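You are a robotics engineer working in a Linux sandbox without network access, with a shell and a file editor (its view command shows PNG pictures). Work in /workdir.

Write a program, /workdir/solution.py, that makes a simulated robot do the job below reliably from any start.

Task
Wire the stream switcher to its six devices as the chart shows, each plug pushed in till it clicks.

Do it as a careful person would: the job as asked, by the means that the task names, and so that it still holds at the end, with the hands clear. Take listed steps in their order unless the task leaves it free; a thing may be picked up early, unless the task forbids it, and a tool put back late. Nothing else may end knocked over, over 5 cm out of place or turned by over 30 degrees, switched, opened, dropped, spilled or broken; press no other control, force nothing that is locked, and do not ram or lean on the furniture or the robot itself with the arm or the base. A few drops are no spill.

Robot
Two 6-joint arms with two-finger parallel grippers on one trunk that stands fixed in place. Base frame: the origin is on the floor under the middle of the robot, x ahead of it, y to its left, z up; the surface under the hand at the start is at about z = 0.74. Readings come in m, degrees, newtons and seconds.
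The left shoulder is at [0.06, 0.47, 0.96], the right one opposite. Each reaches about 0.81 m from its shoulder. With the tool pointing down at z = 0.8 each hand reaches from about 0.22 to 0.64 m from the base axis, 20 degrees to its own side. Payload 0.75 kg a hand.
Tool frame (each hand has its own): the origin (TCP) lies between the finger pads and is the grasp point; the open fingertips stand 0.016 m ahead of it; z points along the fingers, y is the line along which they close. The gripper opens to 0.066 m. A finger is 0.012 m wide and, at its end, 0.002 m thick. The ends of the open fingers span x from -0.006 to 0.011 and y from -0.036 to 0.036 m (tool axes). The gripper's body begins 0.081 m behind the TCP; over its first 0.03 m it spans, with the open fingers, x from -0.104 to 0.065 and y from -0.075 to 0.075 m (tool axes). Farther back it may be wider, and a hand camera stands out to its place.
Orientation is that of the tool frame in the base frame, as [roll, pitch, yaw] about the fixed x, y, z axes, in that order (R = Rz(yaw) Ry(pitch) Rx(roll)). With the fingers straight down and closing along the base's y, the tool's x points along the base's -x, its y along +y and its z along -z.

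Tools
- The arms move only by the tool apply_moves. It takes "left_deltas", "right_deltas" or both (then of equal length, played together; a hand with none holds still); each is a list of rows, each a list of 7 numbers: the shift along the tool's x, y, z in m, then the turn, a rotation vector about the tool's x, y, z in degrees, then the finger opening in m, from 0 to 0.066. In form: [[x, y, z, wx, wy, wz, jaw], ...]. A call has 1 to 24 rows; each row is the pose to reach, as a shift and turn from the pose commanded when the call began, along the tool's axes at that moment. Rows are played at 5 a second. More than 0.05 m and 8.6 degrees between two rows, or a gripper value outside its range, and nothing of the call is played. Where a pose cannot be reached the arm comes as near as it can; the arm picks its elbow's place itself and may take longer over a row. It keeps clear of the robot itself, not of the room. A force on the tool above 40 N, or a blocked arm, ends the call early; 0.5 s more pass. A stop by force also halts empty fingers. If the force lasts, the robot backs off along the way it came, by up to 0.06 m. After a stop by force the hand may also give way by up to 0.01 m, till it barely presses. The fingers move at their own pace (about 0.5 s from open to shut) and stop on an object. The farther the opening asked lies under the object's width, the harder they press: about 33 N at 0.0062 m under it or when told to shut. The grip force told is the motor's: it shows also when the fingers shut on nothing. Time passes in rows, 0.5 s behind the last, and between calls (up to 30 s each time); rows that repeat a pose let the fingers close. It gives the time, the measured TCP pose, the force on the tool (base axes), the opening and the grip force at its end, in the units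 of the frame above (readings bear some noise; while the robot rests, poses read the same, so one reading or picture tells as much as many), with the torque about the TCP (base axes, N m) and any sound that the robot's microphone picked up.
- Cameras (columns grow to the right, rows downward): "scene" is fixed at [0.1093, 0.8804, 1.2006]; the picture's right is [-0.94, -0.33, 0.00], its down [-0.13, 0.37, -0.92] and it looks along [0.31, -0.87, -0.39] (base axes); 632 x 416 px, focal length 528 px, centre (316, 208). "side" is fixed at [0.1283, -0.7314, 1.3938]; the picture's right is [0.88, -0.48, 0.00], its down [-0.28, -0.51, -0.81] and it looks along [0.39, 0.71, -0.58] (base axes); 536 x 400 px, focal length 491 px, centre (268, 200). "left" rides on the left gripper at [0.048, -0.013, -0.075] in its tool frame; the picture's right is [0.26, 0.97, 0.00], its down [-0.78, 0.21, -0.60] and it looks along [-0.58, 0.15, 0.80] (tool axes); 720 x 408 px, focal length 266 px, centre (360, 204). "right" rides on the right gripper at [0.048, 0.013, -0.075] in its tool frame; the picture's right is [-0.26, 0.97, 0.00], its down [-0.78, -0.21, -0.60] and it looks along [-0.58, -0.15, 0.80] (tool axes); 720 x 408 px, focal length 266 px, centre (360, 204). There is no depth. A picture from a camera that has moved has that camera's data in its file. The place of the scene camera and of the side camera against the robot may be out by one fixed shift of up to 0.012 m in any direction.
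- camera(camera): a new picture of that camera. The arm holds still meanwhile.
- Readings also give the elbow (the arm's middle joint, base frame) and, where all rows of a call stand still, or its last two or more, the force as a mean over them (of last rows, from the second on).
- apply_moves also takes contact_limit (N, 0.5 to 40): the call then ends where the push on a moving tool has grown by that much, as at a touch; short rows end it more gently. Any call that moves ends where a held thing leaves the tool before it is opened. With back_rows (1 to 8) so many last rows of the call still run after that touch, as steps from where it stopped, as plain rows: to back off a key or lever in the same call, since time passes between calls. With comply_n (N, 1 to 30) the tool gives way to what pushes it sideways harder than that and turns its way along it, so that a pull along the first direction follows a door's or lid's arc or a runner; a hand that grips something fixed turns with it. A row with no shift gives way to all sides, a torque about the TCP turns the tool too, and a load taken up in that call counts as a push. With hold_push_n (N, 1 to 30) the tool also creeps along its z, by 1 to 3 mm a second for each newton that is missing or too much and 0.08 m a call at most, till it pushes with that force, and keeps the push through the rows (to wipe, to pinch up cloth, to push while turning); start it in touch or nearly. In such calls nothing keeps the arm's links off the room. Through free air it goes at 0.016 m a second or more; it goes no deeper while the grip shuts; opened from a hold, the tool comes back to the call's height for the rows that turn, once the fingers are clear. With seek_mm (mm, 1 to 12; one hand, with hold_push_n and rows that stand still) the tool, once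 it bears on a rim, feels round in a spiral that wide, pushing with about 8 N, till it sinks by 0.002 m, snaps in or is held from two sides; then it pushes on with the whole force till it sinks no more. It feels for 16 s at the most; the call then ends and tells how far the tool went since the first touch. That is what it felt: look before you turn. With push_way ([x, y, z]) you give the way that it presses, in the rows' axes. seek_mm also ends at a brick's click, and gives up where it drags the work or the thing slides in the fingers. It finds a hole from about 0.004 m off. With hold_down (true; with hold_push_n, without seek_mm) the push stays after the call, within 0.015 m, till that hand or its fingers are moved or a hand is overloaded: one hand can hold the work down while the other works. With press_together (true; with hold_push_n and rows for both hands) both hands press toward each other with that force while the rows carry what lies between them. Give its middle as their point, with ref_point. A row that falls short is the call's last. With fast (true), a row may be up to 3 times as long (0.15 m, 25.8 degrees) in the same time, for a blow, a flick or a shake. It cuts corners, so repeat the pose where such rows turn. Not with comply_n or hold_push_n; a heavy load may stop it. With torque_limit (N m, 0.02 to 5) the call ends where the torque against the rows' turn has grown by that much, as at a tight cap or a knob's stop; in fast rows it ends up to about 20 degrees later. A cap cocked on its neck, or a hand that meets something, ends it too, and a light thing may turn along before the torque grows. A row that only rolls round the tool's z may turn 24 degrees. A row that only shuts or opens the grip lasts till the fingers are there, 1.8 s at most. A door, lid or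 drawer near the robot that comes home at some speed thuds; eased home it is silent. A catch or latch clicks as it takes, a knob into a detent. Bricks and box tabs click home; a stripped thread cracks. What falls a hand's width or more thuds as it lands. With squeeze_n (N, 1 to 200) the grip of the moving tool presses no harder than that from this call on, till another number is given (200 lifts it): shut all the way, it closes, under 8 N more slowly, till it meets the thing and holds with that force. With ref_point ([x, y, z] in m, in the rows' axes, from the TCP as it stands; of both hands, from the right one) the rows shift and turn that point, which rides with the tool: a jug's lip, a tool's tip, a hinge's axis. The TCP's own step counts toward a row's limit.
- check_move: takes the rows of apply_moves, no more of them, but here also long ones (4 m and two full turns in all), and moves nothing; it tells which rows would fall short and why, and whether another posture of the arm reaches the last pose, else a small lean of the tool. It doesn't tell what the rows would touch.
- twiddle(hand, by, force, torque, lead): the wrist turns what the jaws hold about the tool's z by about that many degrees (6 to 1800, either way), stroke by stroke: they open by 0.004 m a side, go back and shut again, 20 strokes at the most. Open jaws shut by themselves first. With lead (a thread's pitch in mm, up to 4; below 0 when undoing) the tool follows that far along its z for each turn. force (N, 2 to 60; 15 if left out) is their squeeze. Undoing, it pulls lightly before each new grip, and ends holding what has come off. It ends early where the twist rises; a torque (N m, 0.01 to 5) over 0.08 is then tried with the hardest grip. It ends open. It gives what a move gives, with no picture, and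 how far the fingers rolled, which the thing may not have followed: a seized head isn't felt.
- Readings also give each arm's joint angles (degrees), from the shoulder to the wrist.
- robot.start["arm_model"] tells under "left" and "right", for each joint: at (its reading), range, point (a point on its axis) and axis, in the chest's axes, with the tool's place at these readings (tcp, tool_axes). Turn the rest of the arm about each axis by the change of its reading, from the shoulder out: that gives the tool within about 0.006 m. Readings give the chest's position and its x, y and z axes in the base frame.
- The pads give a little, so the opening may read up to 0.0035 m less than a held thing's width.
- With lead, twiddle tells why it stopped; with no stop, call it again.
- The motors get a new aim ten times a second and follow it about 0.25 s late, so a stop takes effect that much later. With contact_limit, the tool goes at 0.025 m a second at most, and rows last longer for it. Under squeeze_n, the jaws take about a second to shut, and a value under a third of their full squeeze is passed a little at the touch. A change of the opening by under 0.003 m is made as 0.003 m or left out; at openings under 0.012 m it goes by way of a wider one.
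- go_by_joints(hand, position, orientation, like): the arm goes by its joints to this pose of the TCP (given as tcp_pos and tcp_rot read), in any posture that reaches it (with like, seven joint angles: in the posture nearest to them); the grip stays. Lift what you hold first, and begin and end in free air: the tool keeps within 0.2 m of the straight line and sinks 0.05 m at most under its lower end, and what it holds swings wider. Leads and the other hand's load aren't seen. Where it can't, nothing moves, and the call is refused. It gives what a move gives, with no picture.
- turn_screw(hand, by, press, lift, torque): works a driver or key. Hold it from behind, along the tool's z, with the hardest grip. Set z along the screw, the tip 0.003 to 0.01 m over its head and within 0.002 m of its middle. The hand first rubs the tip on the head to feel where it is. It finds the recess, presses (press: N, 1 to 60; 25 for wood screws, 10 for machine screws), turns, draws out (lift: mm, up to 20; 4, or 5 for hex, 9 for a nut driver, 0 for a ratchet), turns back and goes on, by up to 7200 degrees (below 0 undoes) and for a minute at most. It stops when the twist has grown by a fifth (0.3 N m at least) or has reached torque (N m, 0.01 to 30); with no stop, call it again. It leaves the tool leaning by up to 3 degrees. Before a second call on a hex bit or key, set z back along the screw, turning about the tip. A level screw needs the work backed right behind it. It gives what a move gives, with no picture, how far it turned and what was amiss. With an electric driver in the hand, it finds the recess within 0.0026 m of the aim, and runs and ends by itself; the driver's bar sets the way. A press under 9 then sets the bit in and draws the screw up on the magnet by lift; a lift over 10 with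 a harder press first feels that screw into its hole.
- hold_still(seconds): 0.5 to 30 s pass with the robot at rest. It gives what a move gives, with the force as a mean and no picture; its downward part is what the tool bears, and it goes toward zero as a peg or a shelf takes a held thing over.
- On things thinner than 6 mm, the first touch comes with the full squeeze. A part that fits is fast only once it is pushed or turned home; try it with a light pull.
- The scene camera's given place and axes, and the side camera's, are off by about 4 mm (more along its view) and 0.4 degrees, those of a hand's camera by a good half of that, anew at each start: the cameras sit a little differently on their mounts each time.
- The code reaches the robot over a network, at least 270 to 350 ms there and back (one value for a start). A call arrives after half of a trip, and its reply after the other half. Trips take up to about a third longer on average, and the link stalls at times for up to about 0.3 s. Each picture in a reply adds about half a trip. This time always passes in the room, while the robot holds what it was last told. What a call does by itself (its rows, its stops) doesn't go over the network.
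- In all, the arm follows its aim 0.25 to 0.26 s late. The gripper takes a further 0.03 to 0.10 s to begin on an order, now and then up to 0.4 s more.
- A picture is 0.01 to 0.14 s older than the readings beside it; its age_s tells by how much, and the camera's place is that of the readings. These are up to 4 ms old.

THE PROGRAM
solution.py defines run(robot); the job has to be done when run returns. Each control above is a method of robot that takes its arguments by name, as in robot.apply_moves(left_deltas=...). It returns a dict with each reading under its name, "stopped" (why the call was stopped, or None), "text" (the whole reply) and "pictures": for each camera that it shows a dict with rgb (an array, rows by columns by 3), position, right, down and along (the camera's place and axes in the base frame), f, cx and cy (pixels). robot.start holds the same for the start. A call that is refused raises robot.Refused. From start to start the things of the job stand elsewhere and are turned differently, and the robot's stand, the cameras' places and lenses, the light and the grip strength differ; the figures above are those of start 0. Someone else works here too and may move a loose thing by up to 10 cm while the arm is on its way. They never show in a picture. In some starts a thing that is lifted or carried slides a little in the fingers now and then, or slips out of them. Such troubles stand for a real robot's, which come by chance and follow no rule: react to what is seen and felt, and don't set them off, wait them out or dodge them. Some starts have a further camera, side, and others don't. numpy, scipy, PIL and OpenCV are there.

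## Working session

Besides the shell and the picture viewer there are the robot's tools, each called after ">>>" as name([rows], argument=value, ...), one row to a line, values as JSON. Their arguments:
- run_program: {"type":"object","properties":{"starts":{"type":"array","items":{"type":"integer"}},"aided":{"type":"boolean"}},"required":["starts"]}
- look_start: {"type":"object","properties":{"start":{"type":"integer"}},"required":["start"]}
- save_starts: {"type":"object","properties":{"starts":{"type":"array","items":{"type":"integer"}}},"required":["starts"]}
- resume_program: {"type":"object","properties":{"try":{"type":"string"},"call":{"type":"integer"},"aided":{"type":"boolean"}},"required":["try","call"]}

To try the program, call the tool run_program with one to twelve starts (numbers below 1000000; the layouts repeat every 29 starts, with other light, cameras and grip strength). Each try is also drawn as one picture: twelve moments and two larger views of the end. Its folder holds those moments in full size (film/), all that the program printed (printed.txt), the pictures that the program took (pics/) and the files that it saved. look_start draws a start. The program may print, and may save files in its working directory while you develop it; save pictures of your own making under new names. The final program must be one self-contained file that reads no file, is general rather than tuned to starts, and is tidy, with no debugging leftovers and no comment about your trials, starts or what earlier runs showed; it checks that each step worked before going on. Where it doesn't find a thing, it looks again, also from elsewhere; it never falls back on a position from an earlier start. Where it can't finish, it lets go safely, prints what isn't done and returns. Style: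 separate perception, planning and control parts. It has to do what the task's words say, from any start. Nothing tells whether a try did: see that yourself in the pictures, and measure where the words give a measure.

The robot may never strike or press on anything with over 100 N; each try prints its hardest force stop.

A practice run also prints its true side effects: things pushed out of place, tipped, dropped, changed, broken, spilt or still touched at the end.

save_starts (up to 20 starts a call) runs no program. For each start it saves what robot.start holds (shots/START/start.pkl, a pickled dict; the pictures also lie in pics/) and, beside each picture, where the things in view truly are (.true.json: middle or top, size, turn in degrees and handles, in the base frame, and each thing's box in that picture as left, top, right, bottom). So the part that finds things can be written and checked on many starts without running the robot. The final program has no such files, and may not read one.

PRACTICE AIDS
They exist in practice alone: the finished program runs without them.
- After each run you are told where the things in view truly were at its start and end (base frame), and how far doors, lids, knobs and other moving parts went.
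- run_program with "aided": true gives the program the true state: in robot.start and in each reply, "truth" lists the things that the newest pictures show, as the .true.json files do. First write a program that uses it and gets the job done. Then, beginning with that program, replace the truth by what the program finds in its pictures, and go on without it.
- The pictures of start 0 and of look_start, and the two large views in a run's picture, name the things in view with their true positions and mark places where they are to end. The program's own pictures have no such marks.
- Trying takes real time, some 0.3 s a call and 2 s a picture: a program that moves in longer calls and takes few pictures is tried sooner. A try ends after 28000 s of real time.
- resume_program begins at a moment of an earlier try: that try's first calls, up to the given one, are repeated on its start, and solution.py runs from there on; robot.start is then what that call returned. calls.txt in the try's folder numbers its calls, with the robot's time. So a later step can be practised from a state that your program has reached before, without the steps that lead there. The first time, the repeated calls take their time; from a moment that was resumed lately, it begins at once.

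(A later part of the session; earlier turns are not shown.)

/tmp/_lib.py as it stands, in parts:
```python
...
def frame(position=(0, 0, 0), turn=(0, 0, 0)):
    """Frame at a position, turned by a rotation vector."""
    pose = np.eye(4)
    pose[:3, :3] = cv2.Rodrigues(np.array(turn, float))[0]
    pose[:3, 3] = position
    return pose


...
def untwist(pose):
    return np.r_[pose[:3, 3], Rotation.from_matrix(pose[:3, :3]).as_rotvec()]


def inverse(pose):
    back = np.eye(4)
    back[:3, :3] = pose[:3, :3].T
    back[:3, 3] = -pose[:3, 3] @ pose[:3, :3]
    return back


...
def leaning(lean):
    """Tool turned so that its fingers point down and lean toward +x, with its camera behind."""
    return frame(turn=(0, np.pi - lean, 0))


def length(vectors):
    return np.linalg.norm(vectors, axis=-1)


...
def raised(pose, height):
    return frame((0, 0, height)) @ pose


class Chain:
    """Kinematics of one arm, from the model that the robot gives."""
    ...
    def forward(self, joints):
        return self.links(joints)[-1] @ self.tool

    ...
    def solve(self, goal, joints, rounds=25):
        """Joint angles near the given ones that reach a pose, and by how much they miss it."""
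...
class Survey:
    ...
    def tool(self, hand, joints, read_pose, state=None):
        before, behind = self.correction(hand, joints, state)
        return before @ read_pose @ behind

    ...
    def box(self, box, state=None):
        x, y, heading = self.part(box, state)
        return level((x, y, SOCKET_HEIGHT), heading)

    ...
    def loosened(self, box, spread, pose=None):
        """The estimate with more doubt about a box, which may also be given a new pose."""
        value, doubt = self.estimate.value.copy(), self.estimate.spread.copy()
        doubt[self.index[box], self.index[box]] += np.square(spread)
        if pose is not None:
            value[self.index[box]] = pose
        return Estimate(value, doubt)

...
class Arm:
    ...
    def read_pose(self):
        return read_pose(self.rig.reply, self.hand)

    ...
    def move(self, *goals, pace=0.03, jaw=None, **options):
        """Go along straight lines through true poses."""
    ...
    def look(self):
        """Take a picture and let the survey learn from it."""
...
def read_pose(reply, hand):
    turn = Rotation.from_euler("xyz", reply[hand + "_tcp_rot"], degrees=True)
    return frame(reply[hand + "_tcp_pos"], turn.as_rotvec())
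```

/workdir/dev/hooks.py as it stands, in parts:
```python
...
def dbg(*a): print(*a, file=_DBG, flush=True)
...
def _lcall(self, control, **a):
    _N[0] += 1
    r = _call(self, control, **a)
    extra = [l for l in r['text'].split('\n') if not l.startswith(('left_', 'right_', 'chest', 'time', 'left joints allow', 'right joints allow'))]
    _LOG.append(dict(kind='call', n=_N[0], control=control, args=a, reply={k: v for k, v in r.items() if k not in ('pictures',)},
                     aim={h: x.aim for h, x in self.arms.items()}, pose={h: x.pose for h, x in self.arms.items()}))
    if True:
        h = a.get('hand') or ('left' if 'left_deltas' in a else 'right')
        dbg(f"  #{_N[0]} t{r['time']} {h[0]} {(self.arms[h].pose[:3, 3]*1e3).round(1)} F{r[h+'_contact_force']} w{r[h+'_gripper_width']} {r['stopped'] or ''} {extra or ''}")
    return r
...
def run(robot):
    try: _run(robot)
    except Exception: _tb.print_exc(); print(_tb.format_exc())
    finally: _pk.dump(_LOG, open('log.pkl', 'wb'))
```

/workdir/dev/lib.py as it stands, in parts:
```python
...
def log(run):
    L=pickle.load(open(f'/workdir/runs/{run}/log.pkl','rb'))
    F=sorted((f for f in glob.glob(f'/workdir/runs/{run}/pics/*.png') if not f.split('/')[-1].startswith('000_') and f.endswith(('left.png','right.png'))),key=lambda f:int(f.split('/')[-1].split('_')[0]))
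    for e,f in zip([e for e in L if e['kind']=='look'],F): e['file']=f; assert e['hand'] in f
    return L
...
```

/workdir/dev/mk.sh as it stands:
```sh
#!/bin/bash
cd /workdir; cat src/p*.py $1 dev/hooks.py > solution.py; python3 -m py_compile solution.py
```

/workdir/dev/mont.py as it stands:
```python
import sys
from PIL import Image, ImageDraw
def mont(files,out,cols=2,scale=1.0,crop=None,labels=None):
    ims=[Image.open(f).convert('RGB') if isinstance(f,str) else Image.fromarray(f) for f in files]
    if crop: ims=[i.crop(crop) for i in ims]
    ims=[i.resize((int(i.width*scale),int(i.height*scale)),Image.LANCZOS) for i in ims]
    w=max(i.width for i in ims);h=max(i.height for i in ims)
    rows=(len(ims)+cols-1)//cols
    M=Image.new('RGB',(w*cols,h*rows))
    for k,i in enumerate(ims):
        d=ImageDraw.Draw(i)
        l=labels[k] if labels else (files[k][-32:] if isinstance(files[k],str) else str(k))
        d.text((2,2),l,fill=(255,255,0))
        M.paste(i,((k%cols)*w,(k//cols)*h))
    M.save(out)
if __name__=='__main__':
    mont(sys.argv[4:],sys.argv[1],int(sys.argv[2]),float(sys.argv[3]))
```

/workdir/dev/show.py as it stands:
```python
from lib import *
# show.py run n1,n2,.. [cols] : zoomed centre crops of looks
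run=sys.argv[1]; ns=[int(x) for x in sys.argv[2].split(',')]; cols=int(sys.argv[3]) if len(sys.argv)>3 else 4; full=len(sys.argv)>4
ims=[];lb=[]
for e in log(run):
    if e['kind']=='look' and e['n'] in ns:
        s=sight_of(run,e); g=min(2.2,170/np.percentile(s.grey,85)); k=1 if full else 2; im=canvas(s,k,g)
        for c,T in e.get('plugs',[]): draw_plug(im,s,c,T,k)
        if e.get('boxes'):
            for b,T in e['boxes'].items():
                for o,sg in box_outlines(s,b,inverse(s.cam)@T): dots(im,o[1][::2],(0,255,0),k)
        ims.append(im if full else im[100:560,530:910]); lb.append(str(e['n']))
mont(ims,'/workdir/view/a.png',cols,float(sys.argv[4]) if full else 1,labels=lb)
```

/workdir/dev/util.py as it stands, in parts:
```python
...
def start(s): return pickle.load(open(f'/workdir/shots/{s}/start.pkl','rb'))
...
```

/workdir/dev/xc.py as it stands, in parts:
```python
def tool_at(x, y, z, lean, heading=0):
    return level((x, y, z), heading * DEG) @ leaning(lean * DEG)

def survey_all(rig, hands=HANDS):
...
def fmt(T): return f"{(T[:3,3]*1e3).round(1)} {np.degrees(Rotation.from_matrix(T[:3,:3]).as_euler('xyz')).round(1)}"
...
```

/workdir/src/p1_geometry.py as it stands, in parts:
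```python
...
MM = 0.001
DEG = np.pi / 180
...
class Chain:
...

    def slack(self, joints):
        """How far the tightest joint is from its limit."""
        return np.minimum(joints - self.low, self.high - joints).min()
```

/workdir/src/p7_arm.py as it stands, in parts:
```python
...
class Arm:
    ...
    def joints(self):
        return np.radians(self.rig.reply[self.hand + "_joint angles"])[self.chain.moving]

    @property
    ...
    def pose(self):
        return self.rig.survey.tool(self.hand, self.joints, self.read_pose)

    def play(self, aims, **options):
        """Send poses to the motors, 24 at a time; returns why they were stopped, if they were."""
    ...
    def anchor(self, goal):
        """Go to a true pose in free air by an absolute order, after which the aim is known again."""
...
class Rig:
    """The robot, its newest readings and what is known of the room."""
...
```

View /workdir/start0/pics/000_scene.png

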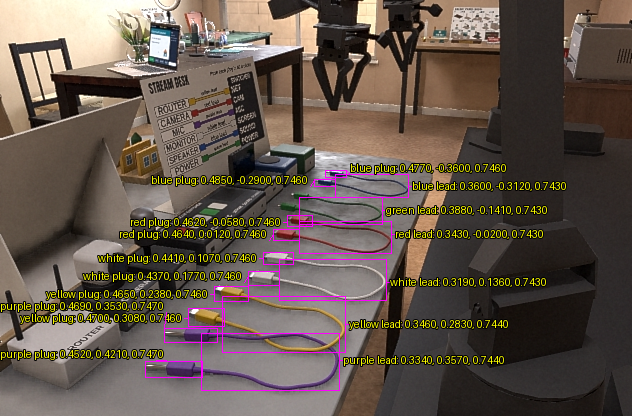

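View /workdir/start0/pics/000_side.png

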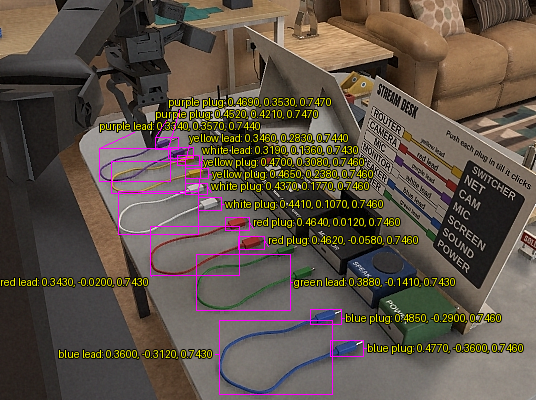

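```bash
cd /workdir/dev; python3 show.py 009_start0 46,48,80,82 4; grep -n "since the first" ../runs/009_start*/dbg.txt | cut -c1-700; cat ../runs/009_start0/printed.txt | tail -20 | cut -c1-300
```

```text
../runs/009_start0/dbg.txt:47:  #47 t67.3 l [536.7 155.1 769.5] F[-3.3, 2.2, 1.6] w0.0147 stopped in row 3 (left hand): the force on the tool passed its limit at 40 N (the readings are from after the stop); the commanded pose is now the measured one ['the left tool went since the first touch: [0.0019, -0.0015, 0.0016]', 'stops so far: 1, the hardest at 40 N', 'stopped in row 3 (left hand): the force on the tool passed its limit at 40 N (the readings are from after the stop); the commanded pose is now the measured one']
../runs/009_start0/dbg.txt:88:  #81 t105.7 l [551.9 244.8 774.8] F[-1.8, 1.7, 4.0] w0.0128 stopped in row 3 (left hand): the force on the tool passed its limit at 40 N (the readings are from after the stop); the commanded pose is now the measured one ['the left tool went since the first touch: [0.0207, 0.0014, -0.0005]', 'stops so far: 2, the hardest at 40 N', 'stopped in row 3 (left hand): the force on the tool passed its limit at 40 N (the readings are from after the stop); the commanded pose is now the measured one']
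../runs/009_start17/dbg.txt:47:  #47 t60.7 l [523.9 138.  782. ] F[4.4, -3.0, 0.6] w0.0149 stopped in row 3 (left hand): it sank and bears again, or is held from two sides; the commanded pose is now the measured one ['the left tool went since the first touch: [0.0169, -0.0023, -0.0037]', 'stopped in row 3 (left hand): it sank and bears again, or is held from two sides; the commanded pose is now the measured one']
../runs/009_start17/dbg.txt:86:  #79 t113.4 l [523.7 229.6 773.8] F[-16.6, 0.0, 0.8] w0.0128  ['the left tool went since the first touch: [0.0055, -0.0013, 0.0036]']
```

View /workdir/view/a.png

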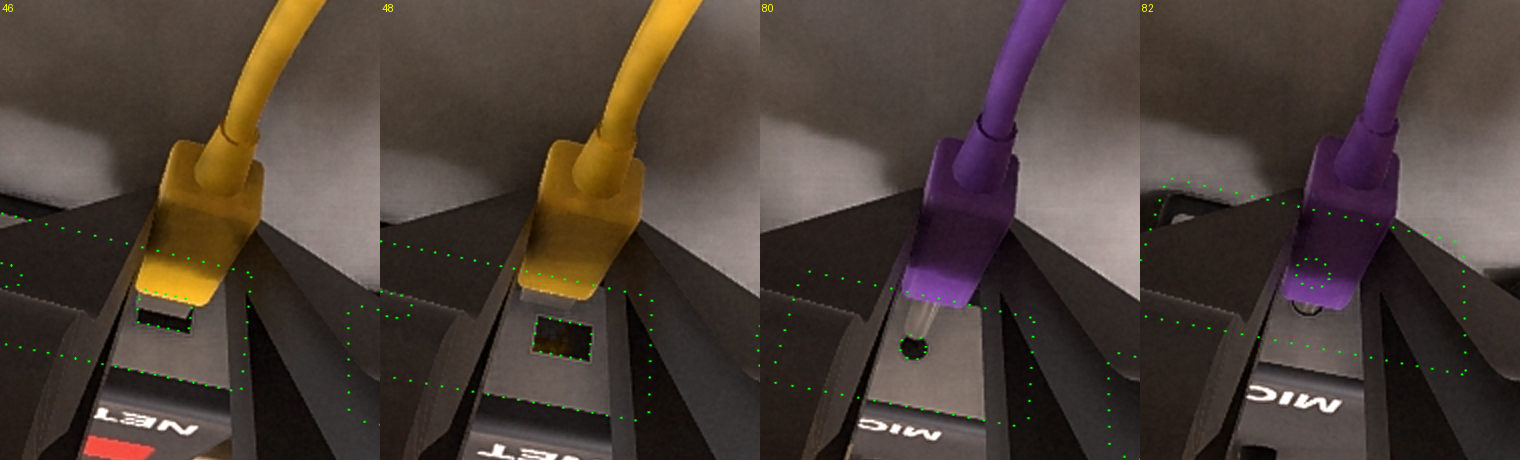

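```bash
cd /workdir/dev; cat > t12.py <<'EOF'
from lib import *
for run in ('009_start0','009_start17'):
    L=log(run); st=start(int(run.split('start')[1])); ch=Chain(st,'left')
    D=[];Q=[]
    for e in L:
        if e['kind']!='call': continue
        r=e['reply']; q=np.radians(r['left_joint angles'])[ch.moving]; T=read_pose(r,'left')
        d=ch.forward(q); D.append(np.r_[(T[:3,3]-d[:3,3])*1e3, np.degrees(untwist(inverse(d)@T)[3:])])
        q2,_=ch.solve(T,q); Q.append(np.degrees(q2-q))
    D=np.array(D);Q=np.array(Q); print(D.mean(0),D.std(0)); print(Q.mean(0),Q.std(0), abs(Q-Q.mean(0)).max(0))
print(st['arm_model']['left'])
print(L[40]['reply']['text'] if L[40]['kind']=='call' else L[41]['reply']['text'])
EOF
python3 t12.py
```

```text
[-0.0549  0.0578  0.034  -0.0007  0.0088 -0.0021] [0.2646 0.2463 0.2783 0.0473 0.044  0.0524]
[-0.0056 -0.0142  0.0129  0.0297  0.0036 -0.0299] [0.0315 0.042  0.0545 0.0744 0.0565 0.0879] [0.074  0.0981 0.1465 0.2287 0.1304 0.211 ]
[-0.1097 -0.0504  0.1185 -0.0046 -0.0027  0.0047] [0.2401 0.2531 0.2883 0.0476 0.0457 0.0533]
[ 0.0151 -0.0227  0.0127  0.0246  0.0141 -0.0176] [0.0356 0.0442 0.0553 0.3117 0.0627 0.319 ] [0.0701 0.0933 0.1194 1.5666 0.151  1.6394]
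{'at': [40.23, 6.48, 0.0, 81.77, 0.01, 92.98, 40.0], 'range': [[-175.0, 175.0], [-104.0, 70.0], [0.0, 0.0], [2.0, 178.0], [-175.0, 175.0], [-105.0, 126.0], [-175.0, 175.0]], 'point': [[0.06, 0.47, -0.048], [0.06, 0.47, 0.0], [0.06, 0.47, 0.0], [0.131, 0.4099, 0.2914], [0.2836, 0.2808, 0.2975], [0.36, 0.2162, 0.3005], [0.3582, 0.2177, 0.1958]], 'axis': [[0.0, 0.0, -1.0], [0.6459, 0.7635, 0.0], [0.0, 0.0, 0.0], [0.6459, 0.7635, 0.0], [-0.7631, 0.6456, -0.0306], [0.6459, 0.7635, -0.0002], [0.0165, -0.0137, 0.9998]], 'slides': [False, False, False, False, False, False, False], 'tcp': [0.3567, 0.219, 0.1008], 'tool_axes': [[-0.9999, 0.0032, 0.0157], [0.0034, 0.9999, 0.0136], [-0.0157, 0.0137, -0.9998]]}
time: 51.2
left_tcp_pos: [0.499, 0.1415, 0.7802]
left_tcp_rot: [-179.9, 16.9, -176.2]
left_contact_force: [-7.4, 6.8, 2.5]
left_moment: [-0.08, -0.02, -0.07]
left_gripper_width: 0.0149
left_grasp_force: 32.7
left_joint angles: [41.1, 44.4, 0.0, 78.1, -16.3, 46.5, 54.9]
left_elbow: [0.25, 0.3042, 1.1329]
right_tcp_pos: [0.2982, -0.331, 0.9746]
right_tcp_rot: [-179.5, -1.0, 180.0]
right_contact_force: [0.5, 0.9, -0.4]
right_moment: [-0.04, -0.01, -0.09]
right_gripper_width: 0.066
right_grasp_force: 0.1
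right_joint angles: [30.2, -12.4, 0.0, 120.1, 0.1, 73.4, 30.1]
right_elbow: [0.0551, -0.4726, 1.2661]
left joints allow a turn about the tool's z of: [230.0, -120.0]
chest position: [0.0001, -0.0, 0.9599]
chest axes: [[1.0, 0.0, 0.0], [0.0, 1.0, 0.0], [0.0, 0.0, 1.0]]
```

```bash
cd /workdir; python3 - <<'EOF'
import re
s=open('dev/hooks.py').read()
s=s.replace("'right joints allow'))]","'right joints allow', 'stops so far', 'stopped in'))]")
s=s.replace("{r['stopped'] or ''}","{(r['stopped'] or '')[15:110]}")
open('dev/hooks.py','w').write(s)
s=open('src/p7_arm.py').read()
s=s.replace('''        return np.radians(self.rig.reply[self.hand + "_joint angles"])[self.chain.moving]
''','''        return self.chain.blend(np.radians(self.rig.reply[self.hand + "_joint angles"]), self.read_pose)
''')
open('src/p7_arm.py','w').write(s)
s=open('src/p1_geometry.py').read()
s=s.replace('''    def slack(self, joints):''','''    def blend(self, angles, pose):
        """The joint angles that agree best with the rounded readings of the joints and of the tool."""
        joints = angles[self.moving]
        at, jacobian = self.jacobian(joints)
        weights = np.repeat([DEG / MM, 1], 3)
        miss = np.r_[pose[:3, 3] - at[:3, 3], cv2.Rodrigues(pose[:3, :3] @ at[:3, :3].T)[0].ravel()] * weights
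        jacobian = jacobian * weights[:, None]
        return joints + np.linalg.solve(jacobian.T @ jacobian + np.eye(6), jacobian.T @ miss)

    def slack(self, joints):''')
open('src/p1_geometry.py','w').write(s)
EOF
cat > dev/x3.py <<'EOF'
def run(robot):
    rig = Rig(robot); h = 'left'; a = rig.arms[h]
    a.anchor(tool_at(0.45, 0.2, 0.92, 25)); q0 = a.aim_joints.copy()
    def go(dq, rows=1):
        a.play([a.chain.forward(q0 + np.radians(dq))] * rows)
    one = np.ones(6)
    for k in list(range(0, 16)) + list(range(16, -16, -1)) + list(range(-16, 1)): go(one * 0.12 * k)
    for k in range(8): go(one * 0.0001 * (k % 2))
    for k in range(1, 12): go(one * 0.12 * k, 3)
    for k in range(4):
        go(-one * 2); go(one * 0)
    for k in range(4):
        a.play([a.chain.forward(q0 - np.radians(one * d)) for d in (2, 2, 2, 1.5, 1, 0.5, 0, 0)])
EOF
dev/mk.sh "dev/xc.py dev/x3.py"
```

```text
(no output)
```

>>> run_program(starts=[0,5])

```text
start 0: the program ran to its end; ended at 92 s after 86 calls; force stops 0; side effects: none; picture: runs/010_start0/film.png
truly, at the start (base frame, m): yellow lead middle [0.346, 0.283, 0.744]; yellow plug middle [0.47, 0.308, 0.746], turned -94.0 degrees; yellow plug middle [0.465, 0.238, 0.746], turned -94.0 degrees; red lead middle [0.343, -0.02, 0.743]; red plug middle [0.464, 0.012, 0.746], turned -92.0 degrees; red plug middle [0.462, -0.058, 0.746], turned -92.0 degrees; purple lead middle [0.334, 0.357, 0.744]; purple plug middle [0.452, 0.421, 0.747], turned -76.0 degrees; purple plug middle [0.469, 0.353, 0.747], turned -77.0 degrees; white lead middle [0.319, 0.136, 0.743]; white plug middle [0.437, 0.177, 0.746], turned -87.0 degrees; white plug middle [0.441, 0.107, 0.746], turned -87.0 degrees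; blue lead middle [0.36, -0.312, 0.743]; blue plug middle [0.485, -0.29, 0.746], turned -96.0 degrees; blue plug middle [0.477, -0.36, 0.746], turned -96.0 degrees; green lead middle [0.388, -0.141, 0.743]
truly, at the end (base frame, m): yellow lead middle [0.346, 0.283, 0.744]; yellow plug middle [0.47, 0.308, 0.746], turned -94.0 degrees; yellow plug middle [0.465, 0.238, 0.746], turned -94.0 degrees; red lead middle [0.343, -0.02, 0.743]; red plug middle [0.464, 0.012, 0.746], turned -92.0 degrees; red plug middle [0.462, -0.058, 0.746], turned -92.0 degrees; purple lead middle [0.334, 0.357, 0.744]; purple plug middle [0.452, 0.421, 0.747], turned -76.0 degrees; purple plug middle [0.469, 0.353, 0.747], turned -77.0 degrees; white lead middle [0.319, 0.136, 0.743]; white plug middle [0.437, 0.177, 0.746], turned -87.0 degrees; white plug middle [0.441, 0.107, 0.746], turned -87.0 degrees; blue lead middle [0.36, -0.312, 0.743]; blue plug middle [0.485, -0.29, 0.746], turned -96.0 degrees; blue plug middle [0.477, -0.36, 0.746], turned -96.0 degrees; green lead middle [0.388, -0.141, 0.743]
Traceback (most recent call last):
  File "solution.py", line 940, in run
    try: _run(robot)
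         ~~~~^^^^^^^
  File "solution.py", line 906, in run
    go(-one * 2); go(one * 0)
    ~~^^^^^^^^^^
  File "solution.py", line 900, in go
    a.play([a.chain.forward(q0 + np.radians(dq))] * rows)
    ~~~~~~^^^^^^^^^^^^^^^^^^^^^^^^^^^^^^^^^^^^^^^^^^^^^^^
  File "solution.py", line 752, in play
    reply = self.rig.call("apply_moves", **{self.hand + "_deltas": np.array(rows).tolist()}, **options)
  File "solution.py", line 920, in _lcall
    r = _call(self, control, **a)
  File "solution.py", line 829, in call
    self.reply = getattr(self.robot, control)(**arguments)
                 ~~~~~~~~~~~~~~~~~~~~~~~~~~~~^^^^^^^^^^^^^
Refused: row 1 steps farther than a row can; nothing moved
Traceback (most recent call last):
  File "solution.py", line 940, in run
    try: _run(robot)
         ~~~~^^^^^^^
  File "solution.py", line 906, in run
    go(-one * 2); go(one * 0)
    ~~^^^^^^^^^^
  File "solution.py", line 900, in go
    a.play([a.chain.forward(q0 + np.radians(dq))] * rows)
    ~~~~~~^^^^^^^^^^^^^^^^^^^^^^^^^^^^^^^^^^^^^^^^^^^^^^^
  File "solution.py", line 752, in play
    reply = self.rig.call("apply_moves", **{self.hand + "_deltas": np.array(rows).tolist()}, **options)
  File "solution.py", line 920, in _lcall
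    r = _call(self, control, **a)
  File "solution.py", line 829, in call
    self.reply = getattr(self.robot, control)(**arguments)
                 ~~~~~~~~~~~~~~~~~~~~~~~~~~~~^^^^^^^^^^^^^
Refused: row 1 steps farther than a row can; nothing moved

start 5: the program ran to its end; ended at 100 s after 86 calls; force stops 0; side effects: none; picture: runs/010_start5/film.png
truly, at the start (base frame, m): yellow lead middle [0.375, 0.183, 0.743]; yellow plug middle [0.5, 0.205, 0.746], turned -96.0 degrees; yellow plug middle [0.492, 0.136, 0.746], turned -96.0 degrees; red lead middle [0.354, -0.144, 0.743]; red plug middle [0.478, -0.127, 0.746], turned -98.0 degrees; red plug middle [0.468, -0.196, 0.746], turned -98.0 degrees; purple lead middle [0.351, 0.298, 0.743]; purple plug middle [0.477, 0.345, 0.747], turned -84.0 degrees; purple plug middle [0.483, 0.275, 0.747], turned -84.0 degrees; white lead middle [0.333, 0.062, 0.743]; white plug middle [0.457, 0.076, 0.746], turned -100.0 degrees; white plug middle [0.445, 0.007, 0.746], turned -100.0 degrees; blue lead middle [0.3, -0.428, 0.744]; blue plug middle [0.409, -0.362, 0.746], turned -75.0 degrees; blue plug middle [0.426, -0.431, 0.746], turned -75.0 degrees; green lead middle [0.383, -0.352, 0.743]
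truly, at the end (base frame, m): yellow lead middle [0.375, 0.183, 0.743]; yellow plug middle [0.5, 0.205, 0.746], turned -96.0 degrees; yellow plug middle [0.492, 0.136, 0.746], turned -96.0 degrees; red lead middle [0.354, -0.144, 0.743]; red plug middle [0.478, -0.127, 0.746], turned -98.0 degrees; red plug middle [0.468, -0.196, 0.746], turned -98.0 degrees; purple lead middle [0.351, 0.298, 0.743]; purple plug middle [0.477, 0.345, 0.747], turned -84.0 degrees; purple plug middle [0.483, 0.275, 0.747], turned -84.0 degrees; white lead middle [0.333, 0.062, 0.743]; white plug middle [0.457, 0.076, 0.746], turned -100.0 degrees; white plug middle [0.445, 0.007, 0.746], turned -100.0 degrees; blue lead middle [0.3, -0.428, 0.744]; blue plug middle [0.409, -0.362, 0.746], turned -75.0 degrees; blue plug middle [0.426, -0.431, 0.746], turned -75.0 degrees; green lead middle [0.383, -0.352, 0.743]
Traceback (most recent call last):
  File "solution.py", line 940, in run
    try: _run(robot)
         ~~~~^^^^^^^
  File "solution.py", line 906, in run
    go(-one * 2); go(one * 0)
    ~~^^^^^^^^^^
  File "solution.py", line 900, in go
    a.play([a.chain.forward(q0 + np.radians(dq))] * rows)
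    ~~~~~~^^^^^^^^^^^^^^^^^^^^^^^^^^^^^^^^^^^^^^^^^^^^^^^
  File "solution.py", line 752, in play
    reply = self.rig.call("apply_moves", **{self.hand + "_deltas": np.array(rows).tolist()}, **options)
  File "solution.py", line 920, in _lcall
    r = _call(self, control, **a)
  File "solution.py", line 829, in call
    self.reply = getattr(self.robot, control)(**arguments)
                 ~~~~~~~~~~~~~~~~~~~~~~~~~~~~^^^^^^^^^^^^^
Refused: row 1 steps farther than a row can; nothing moved
Traceback (most recent call last):
  File "solution.py", line 940, in run
    try: _run(robot)
         ~~~~^^^^^^^
  File "solution.py", line 906, in run
    go(-one * 2); go(one * 0)
    ~~^^^^^^^^^^
  File "solution.py", line 900, in go
    a.play([a.chain.forward(q0 + np.radians(dq))] * rows)
    ~~~~~~^^^^^^^^^^^^^^^^^^^^^^^^^^^^^^^^^^^^^^^^^^^^^^^
  File "solution.py", line 752, in play
    reply = self.rig.call("apply_moves", **{self.hand + "_deltas": np.array(rows).tolist()}, **options)
  File "solution.py", line 920, in _lcall
    r = _call(self, control, **a)
  File "solution.py", line 829, in call
    self.reply = getattr(self.robot, control)(**arguments)
                 ~~~~~~~~~~~~~~~~~~~~~~~~~~~~^^^^^^^^^^^^^
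Refused: row 1 steps farther than a row can; nothing moved
```

```bash
cd /workdir/dev; python3 -c "import matplotlib; print(matplotlib.__version__)"; cat > plot.py <<'EOF'
import numpy as np, cv2
def plot(series, out, cols=3, W=500, H=300, titles=None):
    """series: list of panels; panel = list of (x,y,style)"""
    C=[(255,0,0),(0,140,0),(0,0,255),(200,120,0),(160,0,200),(0,160,160)]
    rows=(len(series)+cols-1)//cols; M=np.full((rows*H,cols*W,3),255,np.uint8)
    for k,p in enumerate(series):
        im=M[k//cols*H:(k//cols+1)*H,k%cols*W:(k%cols+1)*W]
        X=np.concatenate([np.asarray(s[0],float) for s in p]);Y=np.concatenate([np.asarray(s[1],float) for s in p])
        x0,x1,y0,y1=X.min(),X.max()+1e-9,Y.min(),Y.max()+1e-9
        f=lambda x,y:(int(45+(x-x0)/(x1-x0)*(W-55)),int(H-20-(y-y0)/(y1-y0)*(H-35)))
        for lo,hi,ax in((x0,x1,0),(y0,y1,1)):
            st=10**np.floor(np.log10((hi-lo)/4)); st*= [m for m in(1,2,5,10) if (hi-lo)/(st*m)<9][0]
            for v in np.arange(np.ceil(lo/st)*st,hi,st):
                a,b=(f(v,y0),f(v,y1)) if ax==0 else (f(x0,v),f(x1,v)); cv2.line(im,a,b,(220,220,220))
                cv2.putText(im,f'{v:.4g}' if abs(v)>1e-9 else '0',(a[0]-10,H-5) if ax==0 else (2,a[1]+3),0,0.35,(0,0,0))
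        for j,s in enumerate(p):
            P=[f(x,y) for x,y in zip(s[0],s[1])]
            for a in P: cv2.circle(im,a,2,C[j%6],-1)
            if len(s)<3:
                for a,b in zip(P,P[1:]): cv2.line(im,a,b,C[j%6],1,cv2.LINE_AA)
        if titles: cv2.putText(im,titles[k],(50,12),0,0.45,(0,0,0))
    cv2.imwrite(out,M[...,::-1])
EOF
cat > t13.py <<'EOF'
from lib import *
from plot import plot
P=[]
for run in ('010_start0','010_start5'):
    L=log(run); st=start(int(run.split('start')[1])); ch=Chain(st,'left'); A=[];Q=[]
    for i,e in enumerate(L):
        r=e['reply']; q=ch.blend(np.radians(r['left_joint angles']),read_pose(r,'left')); Q.append(q)
        if i+1<len(L): A.append(ch.solve(L[i+1]['aim']['left'],q)[0])
    A=np.degrees(A);Q=np.degrees(Q[:-1]); n=np.arange(len(A))
    P+=[[(n,A[:,j]-A[0,j]),(n,Q[:,j]-A[0,j])] for j in range(6)]
plot(P,'/workdir/view/a.png',3,500,240)
EOF
python3 t13.py
```

```text
Traceback (most recent call last):
  File "<string>", line 1, in <module>
    import matplotlib; print(matplotlib.__version__)
    ^^^^^^^^^^^^^^^^^
ModuleNotFoundError: No module named 'matplotlib'
```

View /workdir/view/a.png

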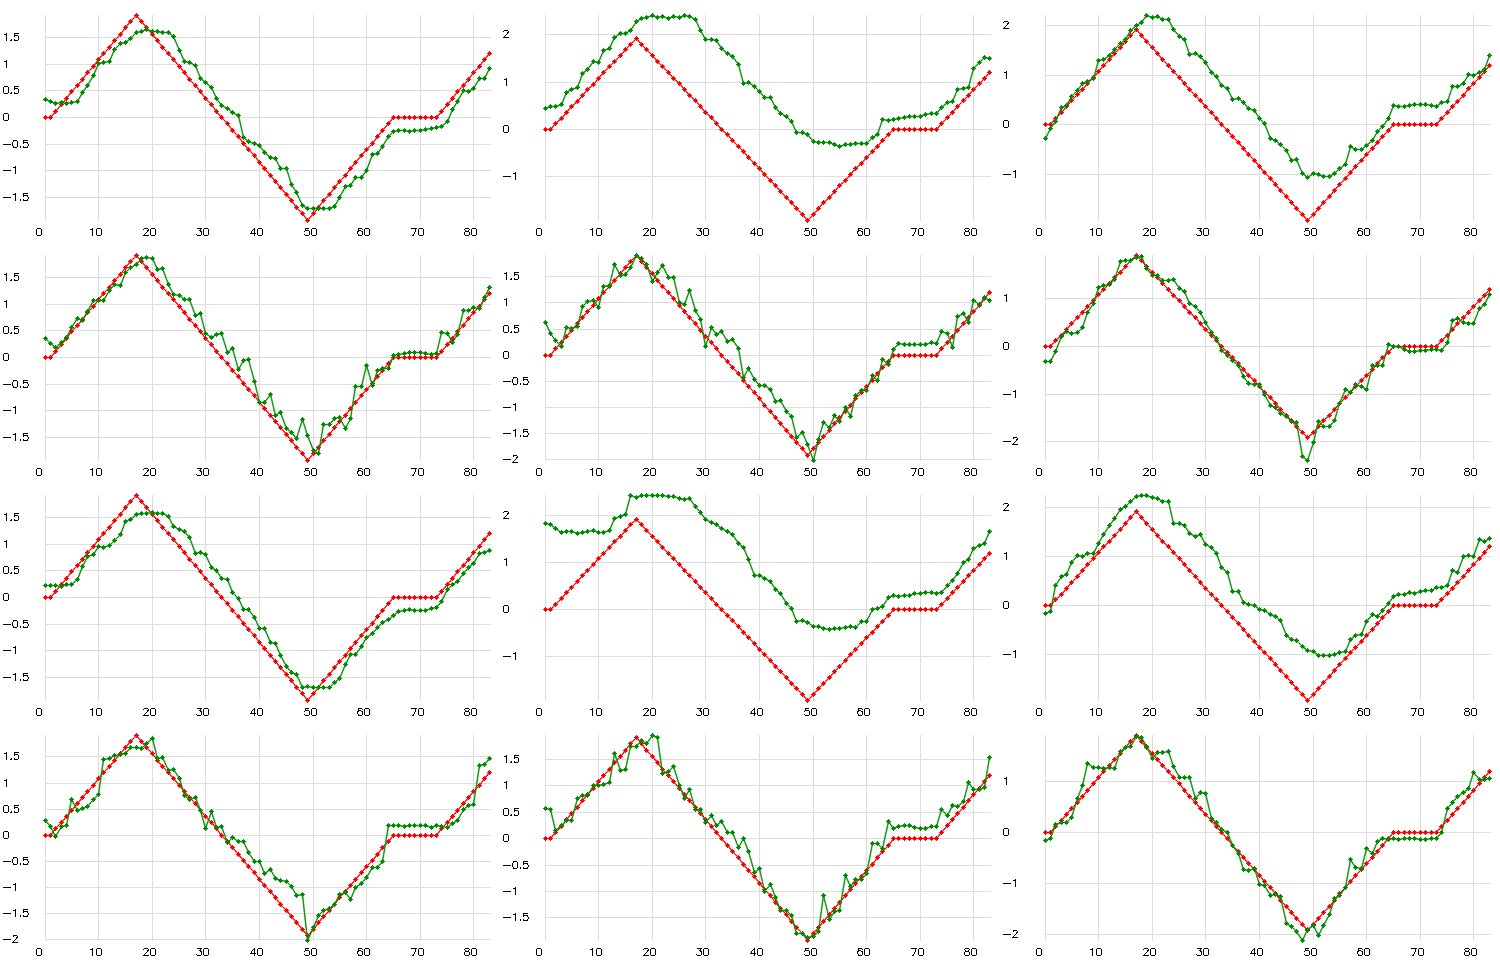

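```bash
cd /workdir; cat > dev/x3.py <<'EOF'
def run(robot):
    rig = Rig(robot); h = 'left'; a = rig.arms[h]
    a.anchor(tool_at(0.42, 0.2, 0.92, 25))
    def go(d, rows=1, **k):
        a.play([frame(np.array([1, 0, 0]) * d * MM * (i + 1) / rows) @ a.aim for i in range(rows)], **k)
    go(15)
    for d in (0.02, 0.08, 0.15, 0.3, 0.45, 0.7, 0.95, 1.5):
        for k in range(12): go(d)
    for k in range(12): go(1.0, 8)
    for k in range(12): go(1.0, 1, contact_limit=30)
EOF
dev/mk.sh "dev/xc.py dev/x3.py"; sed -i 's/except Exception: _tb.print_exc(); print(_tb.format_exc())/except Exception: dbg(_tb.format_exc()); print("EXC", _tb.format_exc()[-500:])/' dev/hooks.py;  dev/mk.sh "dev/xc.py dev/x3.py"
```

```text
(no output)
```

>>> run_program(starts=[0])

```text
start 0: the program ran to its end; ended at 142 s after 122 calls; force stops 0; side effects: none; picture: runs/011_start0/film.png
truly, at the start (base frame, m): yellow lead middle [0.346, 0.283, 0.744]; yellow plug middle [0.47, 0.308, 0.746], turned -94.0 degrees; yellow plug middle [0.465, 0.238, 0.746], turned -94.0 degrees; red lead middle [0.343, -0.02, 0.743]; red plug middle [0.464, 0.012, 0.746], turned -92.0 degrees; red plug middle [0.462, -0.058, 0.746], turned -92.0 degrees; purple lead middle [0.334, 0.357, 0.744]; purple plug middle [0.452, 0.421, 0.747], turned -76.0 degrees; purple plug middle [0.469, 0.353, 0.747], turned -77.0 degrees; white lead middle [0.319, 0.136, 0.743]; white plug middle [0.437, 0.177, 0.746], turned -87.0 degrees; white plug middle [0.441, 0.107, 0.746], turned -87.0 degrees; blue lead middle [0.36, -0.312, 0.743]; blue plug middle [0.485, -0.29, 0.746], turned -96.0 degrees; blue plug middle [0.477, -0.36, 0.746], turned -96.0 degrees; green lead middle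 [0.388, -0.141, 0.743]
truly, at the end (base frame, m): yellow lead middle [0.346, 0.283, 0.744]; yellow plug middle [0.47, 0.308, 0.746], turned -94.0 degrees; yellow plug middle [0.465, 0.238, 0.746], turned -94.0 degrees; red lead middle [0.343, -0.02, 0.743]; red plug middle [0.464, 0.012, 0.746], turned -92.0 degrees; red plug middle [0.462, -0.058, 0.746], turned -92.0 degrees; purple lead middle [0.334, 0.357, 0.744]; purple plug middle [0.452, 0.421, 0.747], turned -76.0 degrees; purple plug middle [0.469, 0.353, 0.747], turned -77.0 degrees; white lead middle [0.319, 0.136, 0.743]; white plug middle [0.437, 0.177, 0.746], turned -87.0 degrees; white plug middle [0.441, 0.107, 0.746], turned -87.0 degrees; blue lead middle [0.36, -0.312, 0.743]; blue plug middle [0.485, -0.29, 0.746], turned -96.0 degrees; blue plug middle [0.477, -0.36, 0.746], turned -96.0 degrees; green lead middle [0.388, -0.141, 0.743]
```

```bash
cd /workdir/dev; cat > t13.py <<'EOF'
from lib import *
from plot import plot
P=[]
for run in sys.argv[1:]:
    L=[e for e in log(run) if e['kind']=='call']; A=[]
    for i,e in enumerate(L[:-1]):
        T=read_pose(e['reply'],'left'); aim=L[i+1]['aim']['left']
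        A.append(np.r_[(T[:3,3]-aim[:3,3])*1e3,np.degrees(Rotation.from_matrix(T[:3,:3]@aim[:3,:3].T).as_rotvec())])
    A=np.array(A)[1:]; n=np.arange(len(A))
    P+=[[(n,A[:,j])] for j in range(6)]
plot(P,'/workdir/view/a.png',3,500,240)
EOF
python3 t13.py 011_start0
```

```text
(no output)
```

View /workdir/view/a.png

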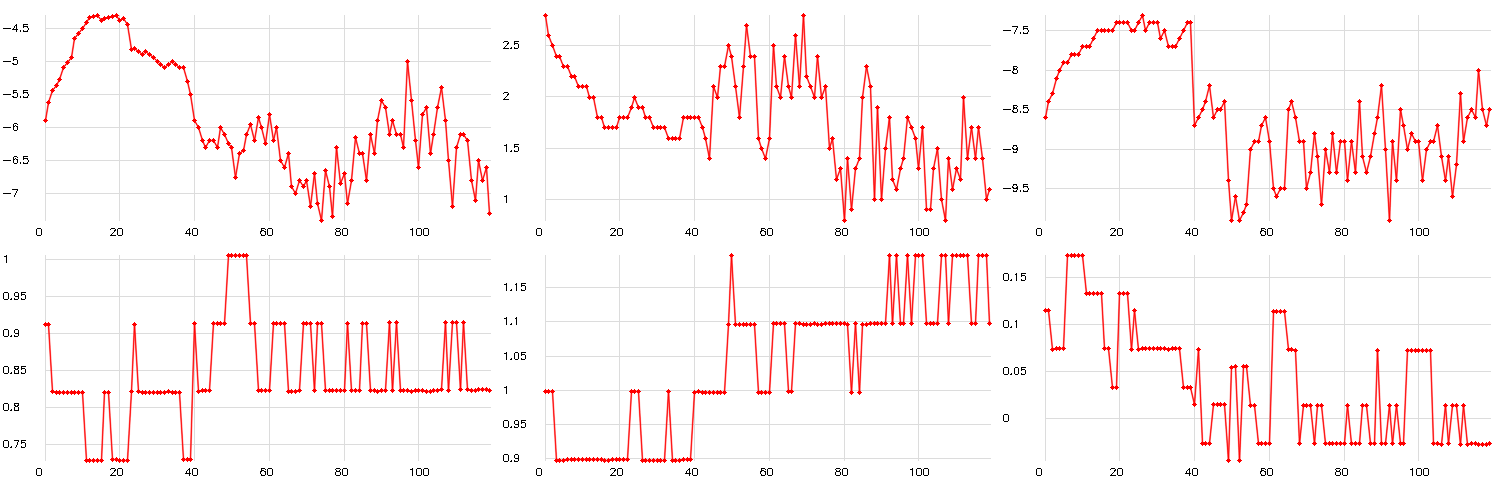

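```bash
cd /workdir/dev; cat > t14.py <<'EOF'
from lib import *
from plot import plot
P=[]
for run in ('010_start0','010_start5'):
    L=log(run); st=start(int(run.split('start')[1])); ch=Chain(st,'left'); A=[];Tq=[]
    for i,e in enumerate(L[:-1]):
        r=e['reply']; q=ch.blend(np.radians(r['left_joint angles']),read_pose(r,'left'))
        A.append(ch.solve(L[i+1]['aim']['left'],q)[0]-q); Tq.append(-ch.jacobian(q)[1].T@np.r_[r['left_contact_force'],r['left_moment']])
    A=np.degrees(A);Tq=np.array(Tq)
    P+=[[(A[:,j],Tq[:,j],0)] for j in range(6)]
    for j in range(6): c=np.polyfit(Tq[:,j],A[:,j],1); print(j,'K',(57.3/c[0]).round(1),'off',c[1].round(2),'fr',np.percentile(Tq[:,j],[5,95]).round(2))
plot(P,'/workdir/view/a.png',6,260,240)
EOF
python3 t14.py
```

```text
0 K 131.0 off 0.03 fr [-0.67  0.5 ]
1 K 148.0 off -0.83 fr [-2.26  1.57]
2 K 257.4 off -0.46 fr [-1.9   1.57]
3 K 152.1 off -0.14 fr [-0.44  0.37]
4 K 170.7 off -0.15 fr [-0.51  0.54]
5 K 78.3 off 0.04 fr [-0.11  0.14]
0 K 143.5 off 0.02 fr [-0.72  0.77]
1 K 149.2 off -0.9 fr [-2.23  1.52]
2 K 391.0 off -0.5 fr [-1.81  2.04]
3 K 131.2 off -0.08 fr [-0.41  0.37]
4 K 697.4 off -0.13 fr [-0.71  1.31]
5 K 105.4 off -0.03 fr [-0.09  0.09]
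```

View /workdir/view/a.png

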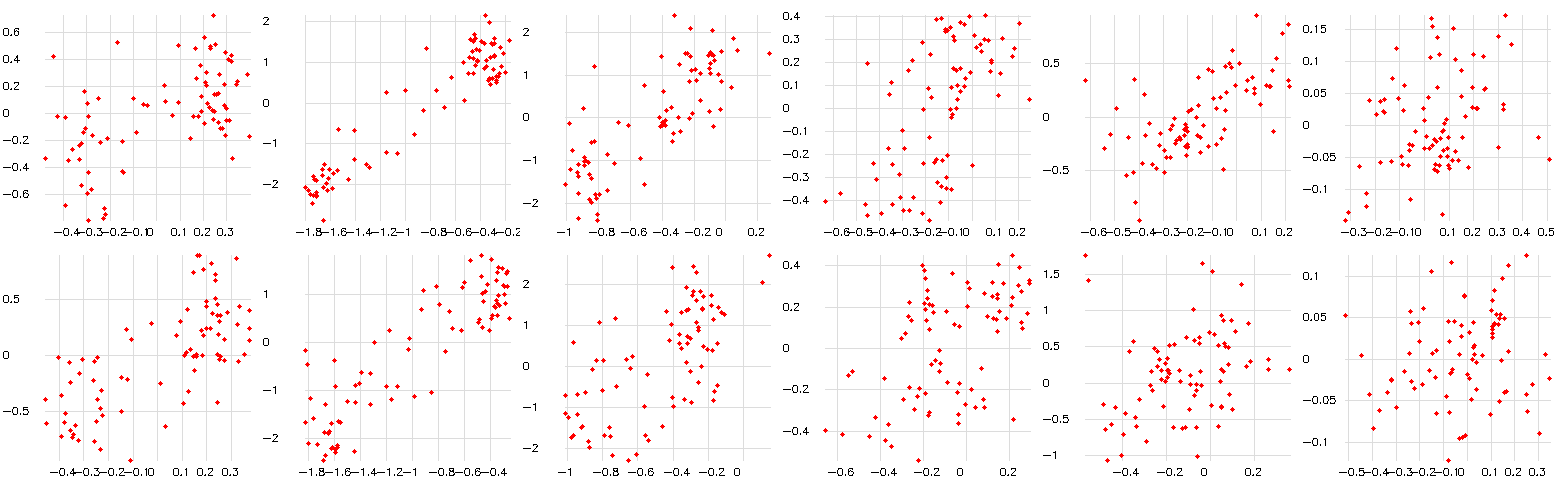

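```bash
cd /workdir; cat > dev/x3.py <<'EOF'
def run(robot):
    rig = Rig(robot); h = 'left'; a = rig.arms[h]; S = rig.survey
    next(survey_all(rig, [h]))
    base = S.box('switcher') @ frame((0, 0.084, 0.003)) @ leaning(30 * DEG) @ frame((0, 0, -0.016))
    a.move(raised(frame((-0.015, 0, 0)) @ base, 0.03), frame((-0.015, 0, 0)) @ base, jaw=0.0); a.look()
    a.move(frame((-0.002, 0, 0)) @ base); a.look()
    def go(*d):
        if a.play([frame(np.array(d) * MM) @ a.aim] * 3): raise Exception('stop')
    for k in range(22):
        go(3, 0.8, 0)
        S.estimate = S.loosened('switcher', [0.003, 0.001, 0.01]); a.look(); dbg(fmt(S.box('switcher')))
        if length(rig.reply['left_contact_force']) > 24: break
    for k in range(6): go(0, 4, 0)
    for k in range(10): go(0, -4, 0)
    for k in range(4): go(0, 4, 0)
    for k in range(3): go(0, 0, 3)
    for k in range(6): go(0, 0, -3)
    for k in range(3): go(0, 0, 3)
    for k in range(10): go(-4, -1, 0)
EOF
dev/mk.sh "dev/xc.py dev/x3.py"
```

```text
(no output)
```

>>> run_program(starts=[0])

```text
start 0: the program ran to its end; ended at 56 s after 46 calls; force stops 1, the hardest at 40 N; side effects: none; picture: runs/012_start0/film.png
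truly, at the start (base frame, m): yellow lead middle [0.346, 0.283, 0.744]; yellow plug middle [0.47, 0.308, 0.746], turned -94.0 degrees; yellow plug middle [0.465, 0.238, 0.746], turned -94.0 degrees; red lead middle [0.343, -0.02, 0.743]; red plug middle [0.464, 0.012, 0.746], turned -92.0 degrees; red plug middle [0.462, -0.058, 0.746], turned -92.0 degrees; purple lead middle [0.334, 0.357, 0.744]; purple plug middle [0.452, 0.421, 0.747], turned -76.0 degrees; purple plug middle [0.469, 0.353, 0.747], turned -77.0 degrees; white lead middle [0.319, 0.136, 0.743]; white plug middle [0.437, 0.177, 0.746], turned -87.0 degrees; white plug middle [0.441, 0.107, 0.746], turned -87.0 degrees; blue lead middle [0.36, -0.312, 0.743]; blue plug middle [0.485, -0.29, 0.746], turned -96.0 degrees; blue plug middle [0.477, -0.36, 0.746], turned -96.0 degrees; green lead middle [0.388, -0.141, 0.743]
truly, at the end (base frame, m): yellow lead middle [0.346, 0.283, 0.744]; yellow plug middle [0.47, 0.308, 0.746], turned -94.0 degrees; yellow plug middle [0.465, 0.238, 0.746], turned -94.0 degrees; red lead middle [0.343, -0.02, 0.743]; red plug middle [0.464, 0.012, 0.746], turned -92.0 degrees; red plug middle [0.462, -0.058, 0.746], turned -92.0 degrees; purple lead middle [0.334, 0.357, 0.744]; purple plug middle [0.452, 0.421, 0.747], turned -76.0 degrees; purple plug middle [0.469, 0.353, 0.747], turned -77.0 degrees; white lead middle [0.319, 0.136, 0.743]; white plug middle [0.437, 0.177, 0.746], turned -87.0 degrees; white plug middle [0.441, 0.107, 0.746], turned -87.0 degrees; blue lead middle [0.36, -0.312, 0.743]; blue plug middle [0.485, -0.29, 0.746], turned -96.0 degrees; blue plug middle [0.477, -0.36, 0.746], turned -96.0 degrees; green lead middle [0.388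, -0.141, 0.743]
EXC Traceback (most recent call last):
  File "solution.py", line 946, in run
    try: _run(robot)
         ~~~~^^^^^^^
  File "solution.py", line 909, in run
    for k in range(10): go(0, -4, 0)
                        ~~^^^^^^^^^^
  File "solution.py", line 903, in go
    if a.play([frame(np.array(d) * MM) @ a.aim] * 3): raise Exception('stop')
                                                      ^^^^^^^^^^^^^^^^^^^^^^^
Exception: stop
```

```bash
cd /workdir/dev; tail -n +12 ../runs/012_start0/dbg.txt | cut -c1-150 | paste - - | cut -c1-170; cat > t14.py <<'EOF'
from lib import *
from plot import plot
P=[]
for run in sys.argv[2:]:
    L=[e for e in log(run) if e['kind']=='call']; st=start(int(run.split('start')[1])); ch=Chain(st,'left'); A=[];Tq=[]
    for i,e in enumerate(L[:-1]):
        if e['n']<int(sys.argv[1]): continue
        r=e['reply']; q=ch.blend(np.radians(r['left_joint angles']),read_pose(r,'left'))
        A.append(ch.solve(L[i+1]['aim']['left'],q)[0]-q); Tq.append(-ch.jacobian(q)[1].T@np.r_[r['left_contact_force'],r['left_moment']])
    A=np.degrees(A);Tq=np.array(Tq)
    P+=[[(A[:,j],Tq[:,j])] for j in range(6)]
    for j in range(6): c=np.polyfit(Tq[:,j],A[:,j],1); print(j,'K',(57.3/c[0]).round(1),'off',c[1].round(2),'fr',np.percentile(Tq[:,j],[5,95]).round(2))
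plot(P,'/workdir/view/a.png',6,260,240)
EOF
python3 t14.py 20 012_start0
```

```text
  #17 t21.2 l [558.3 136.9 781.6] F[-11.5, 8.0, 1.9] w0.0  	  #19 t23.2 l [558.1 135.7 779.6] F[-13.7, 8.4, 2.3] w0.0  
[570.8  56.1 763. ] [0.  0.  1.5]	  #21 t25.1 l [558.2 133.8 779.2] F[-16.0, 9.3, 3.6] w0.0  
[570.8  56.  763. ] [0.  0.  1.5]	  #23 t27.1 l [558.4 132.8 778.1] F[-16.7, 9.8, 2.8] w0.0  
[570.9  56.1 763. ] [0.  0.  1.3]	  #25 t29.1 l [558.7 131.1 776.9] F[-18.3, 9.6, 2.6] w0.0  
[571.  56. 763.] [0.  0.  1.3]	  #27 t31.1 l [558.9 129.3 775.7] F[-21.5, 10.0, 2.8] w0.0  
[571.   55.9 763. ] [0.  0.  1.3]	  #29 t33.0 l [558.9 127.1 775.1] F[-22.6, 10.0, 2.5] w0.0  
[571.   55.9 763. ] [0.  0.  1.4]	  #31 t35.0 l [558.7 126.3 775.5] F[-10.5, -0.6, 2.0] w0.0  
  #32 t36.4 l [559.  125.8 774.1] F[-2.8, -7.4, -0.9] w0.0  	  #33 t37.9 l [558.7 127.4 772.7] F[1.6, -12.5, -2.4] w0.0  
  #34 t39.3 l [558.6 127.5 772.7] F[3.2, -13.2, -4.6] w0.0  	  #35 t40.7 l [558.6 139.3 768.9] F[-1.6, -7.5, -4.1] w0.0  
  #36 t42.1 l [558.4 148.3 763.2] F[1.5, -9.4, -6.7] w0.0  	  #37 t43.5 l [558.4 149.7 763.8] F[-12.1, 2.1, -3.0] w0.0  
  #38 t44.9 l [558.3 148.4 765.3] F[-16.0, 4.8, -2.2] w0.0  	  #39 t46.3 l [558.5 141.4 770.3] F[-19.7, 7.5, 1.3] w0.0  
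  #40 t47.7 l [558.7 135.5 774.7] F[-22.1, 9.5, 2.1] w0.0  	  #41 t49.1 l [558.8 131.  775.7] F[-20.3, 7.0, 3.9] w0.0  
  #42 t50.6 l [558.9 126.9 775.2] F[-22.8, 11.1, 3.3] w0.0  	  #43 t52.0 l [560.6 124.2 776.2] F[-21.8, 10.6, 3.3] w0.0  
  #44 t53.4 l [560.7 124.1 776.1] F[-24.3, 12.5, 5.4] w0.0  	  #45 t54.8 l [560.8 123.9 776. ] F[-26.8, 16.0, 7.4] w0.0  
  #46 t56.2 l [559.9 120.3 776.4] F[-2.1, 0.4, 0.4] w0.0 3 (left hand): the force on the tool passed its limit at 40 N (the readings are from after th	Traceback (most rec
  File "solution.py", line 946, in run	    try: _run(robot)
         ~~~~^^^^^^^	  File "solution.py", line 909, in run
    for k in range(10): go(0, -4, 0)	                        ~~^^^^^^^^^^
  File "solution.py", line 903, in go	    if a.play([frame(np.array(d) * MM) @ a.aim] * 3): raise Exception('stop')
                                                      ^^^^^^^^^^^^^^^^^^^^^^^	Exception: stop
	
0 K 124.9 off -1.01 fr [-5.34 -0.84]
1 K -2968.7 off -1.27 fr [-3.71 -0.11]
2 K 260.5 off -0.39 fr [-6.97  2.29]
3 K 124.0 off -0.48 fr [-1.34 -0.88]
4 K 2972.3 off -0.59 fr [-4.07  2.15]
5 K 41.4 off -0.21 fr [-0.16  0.15]
```

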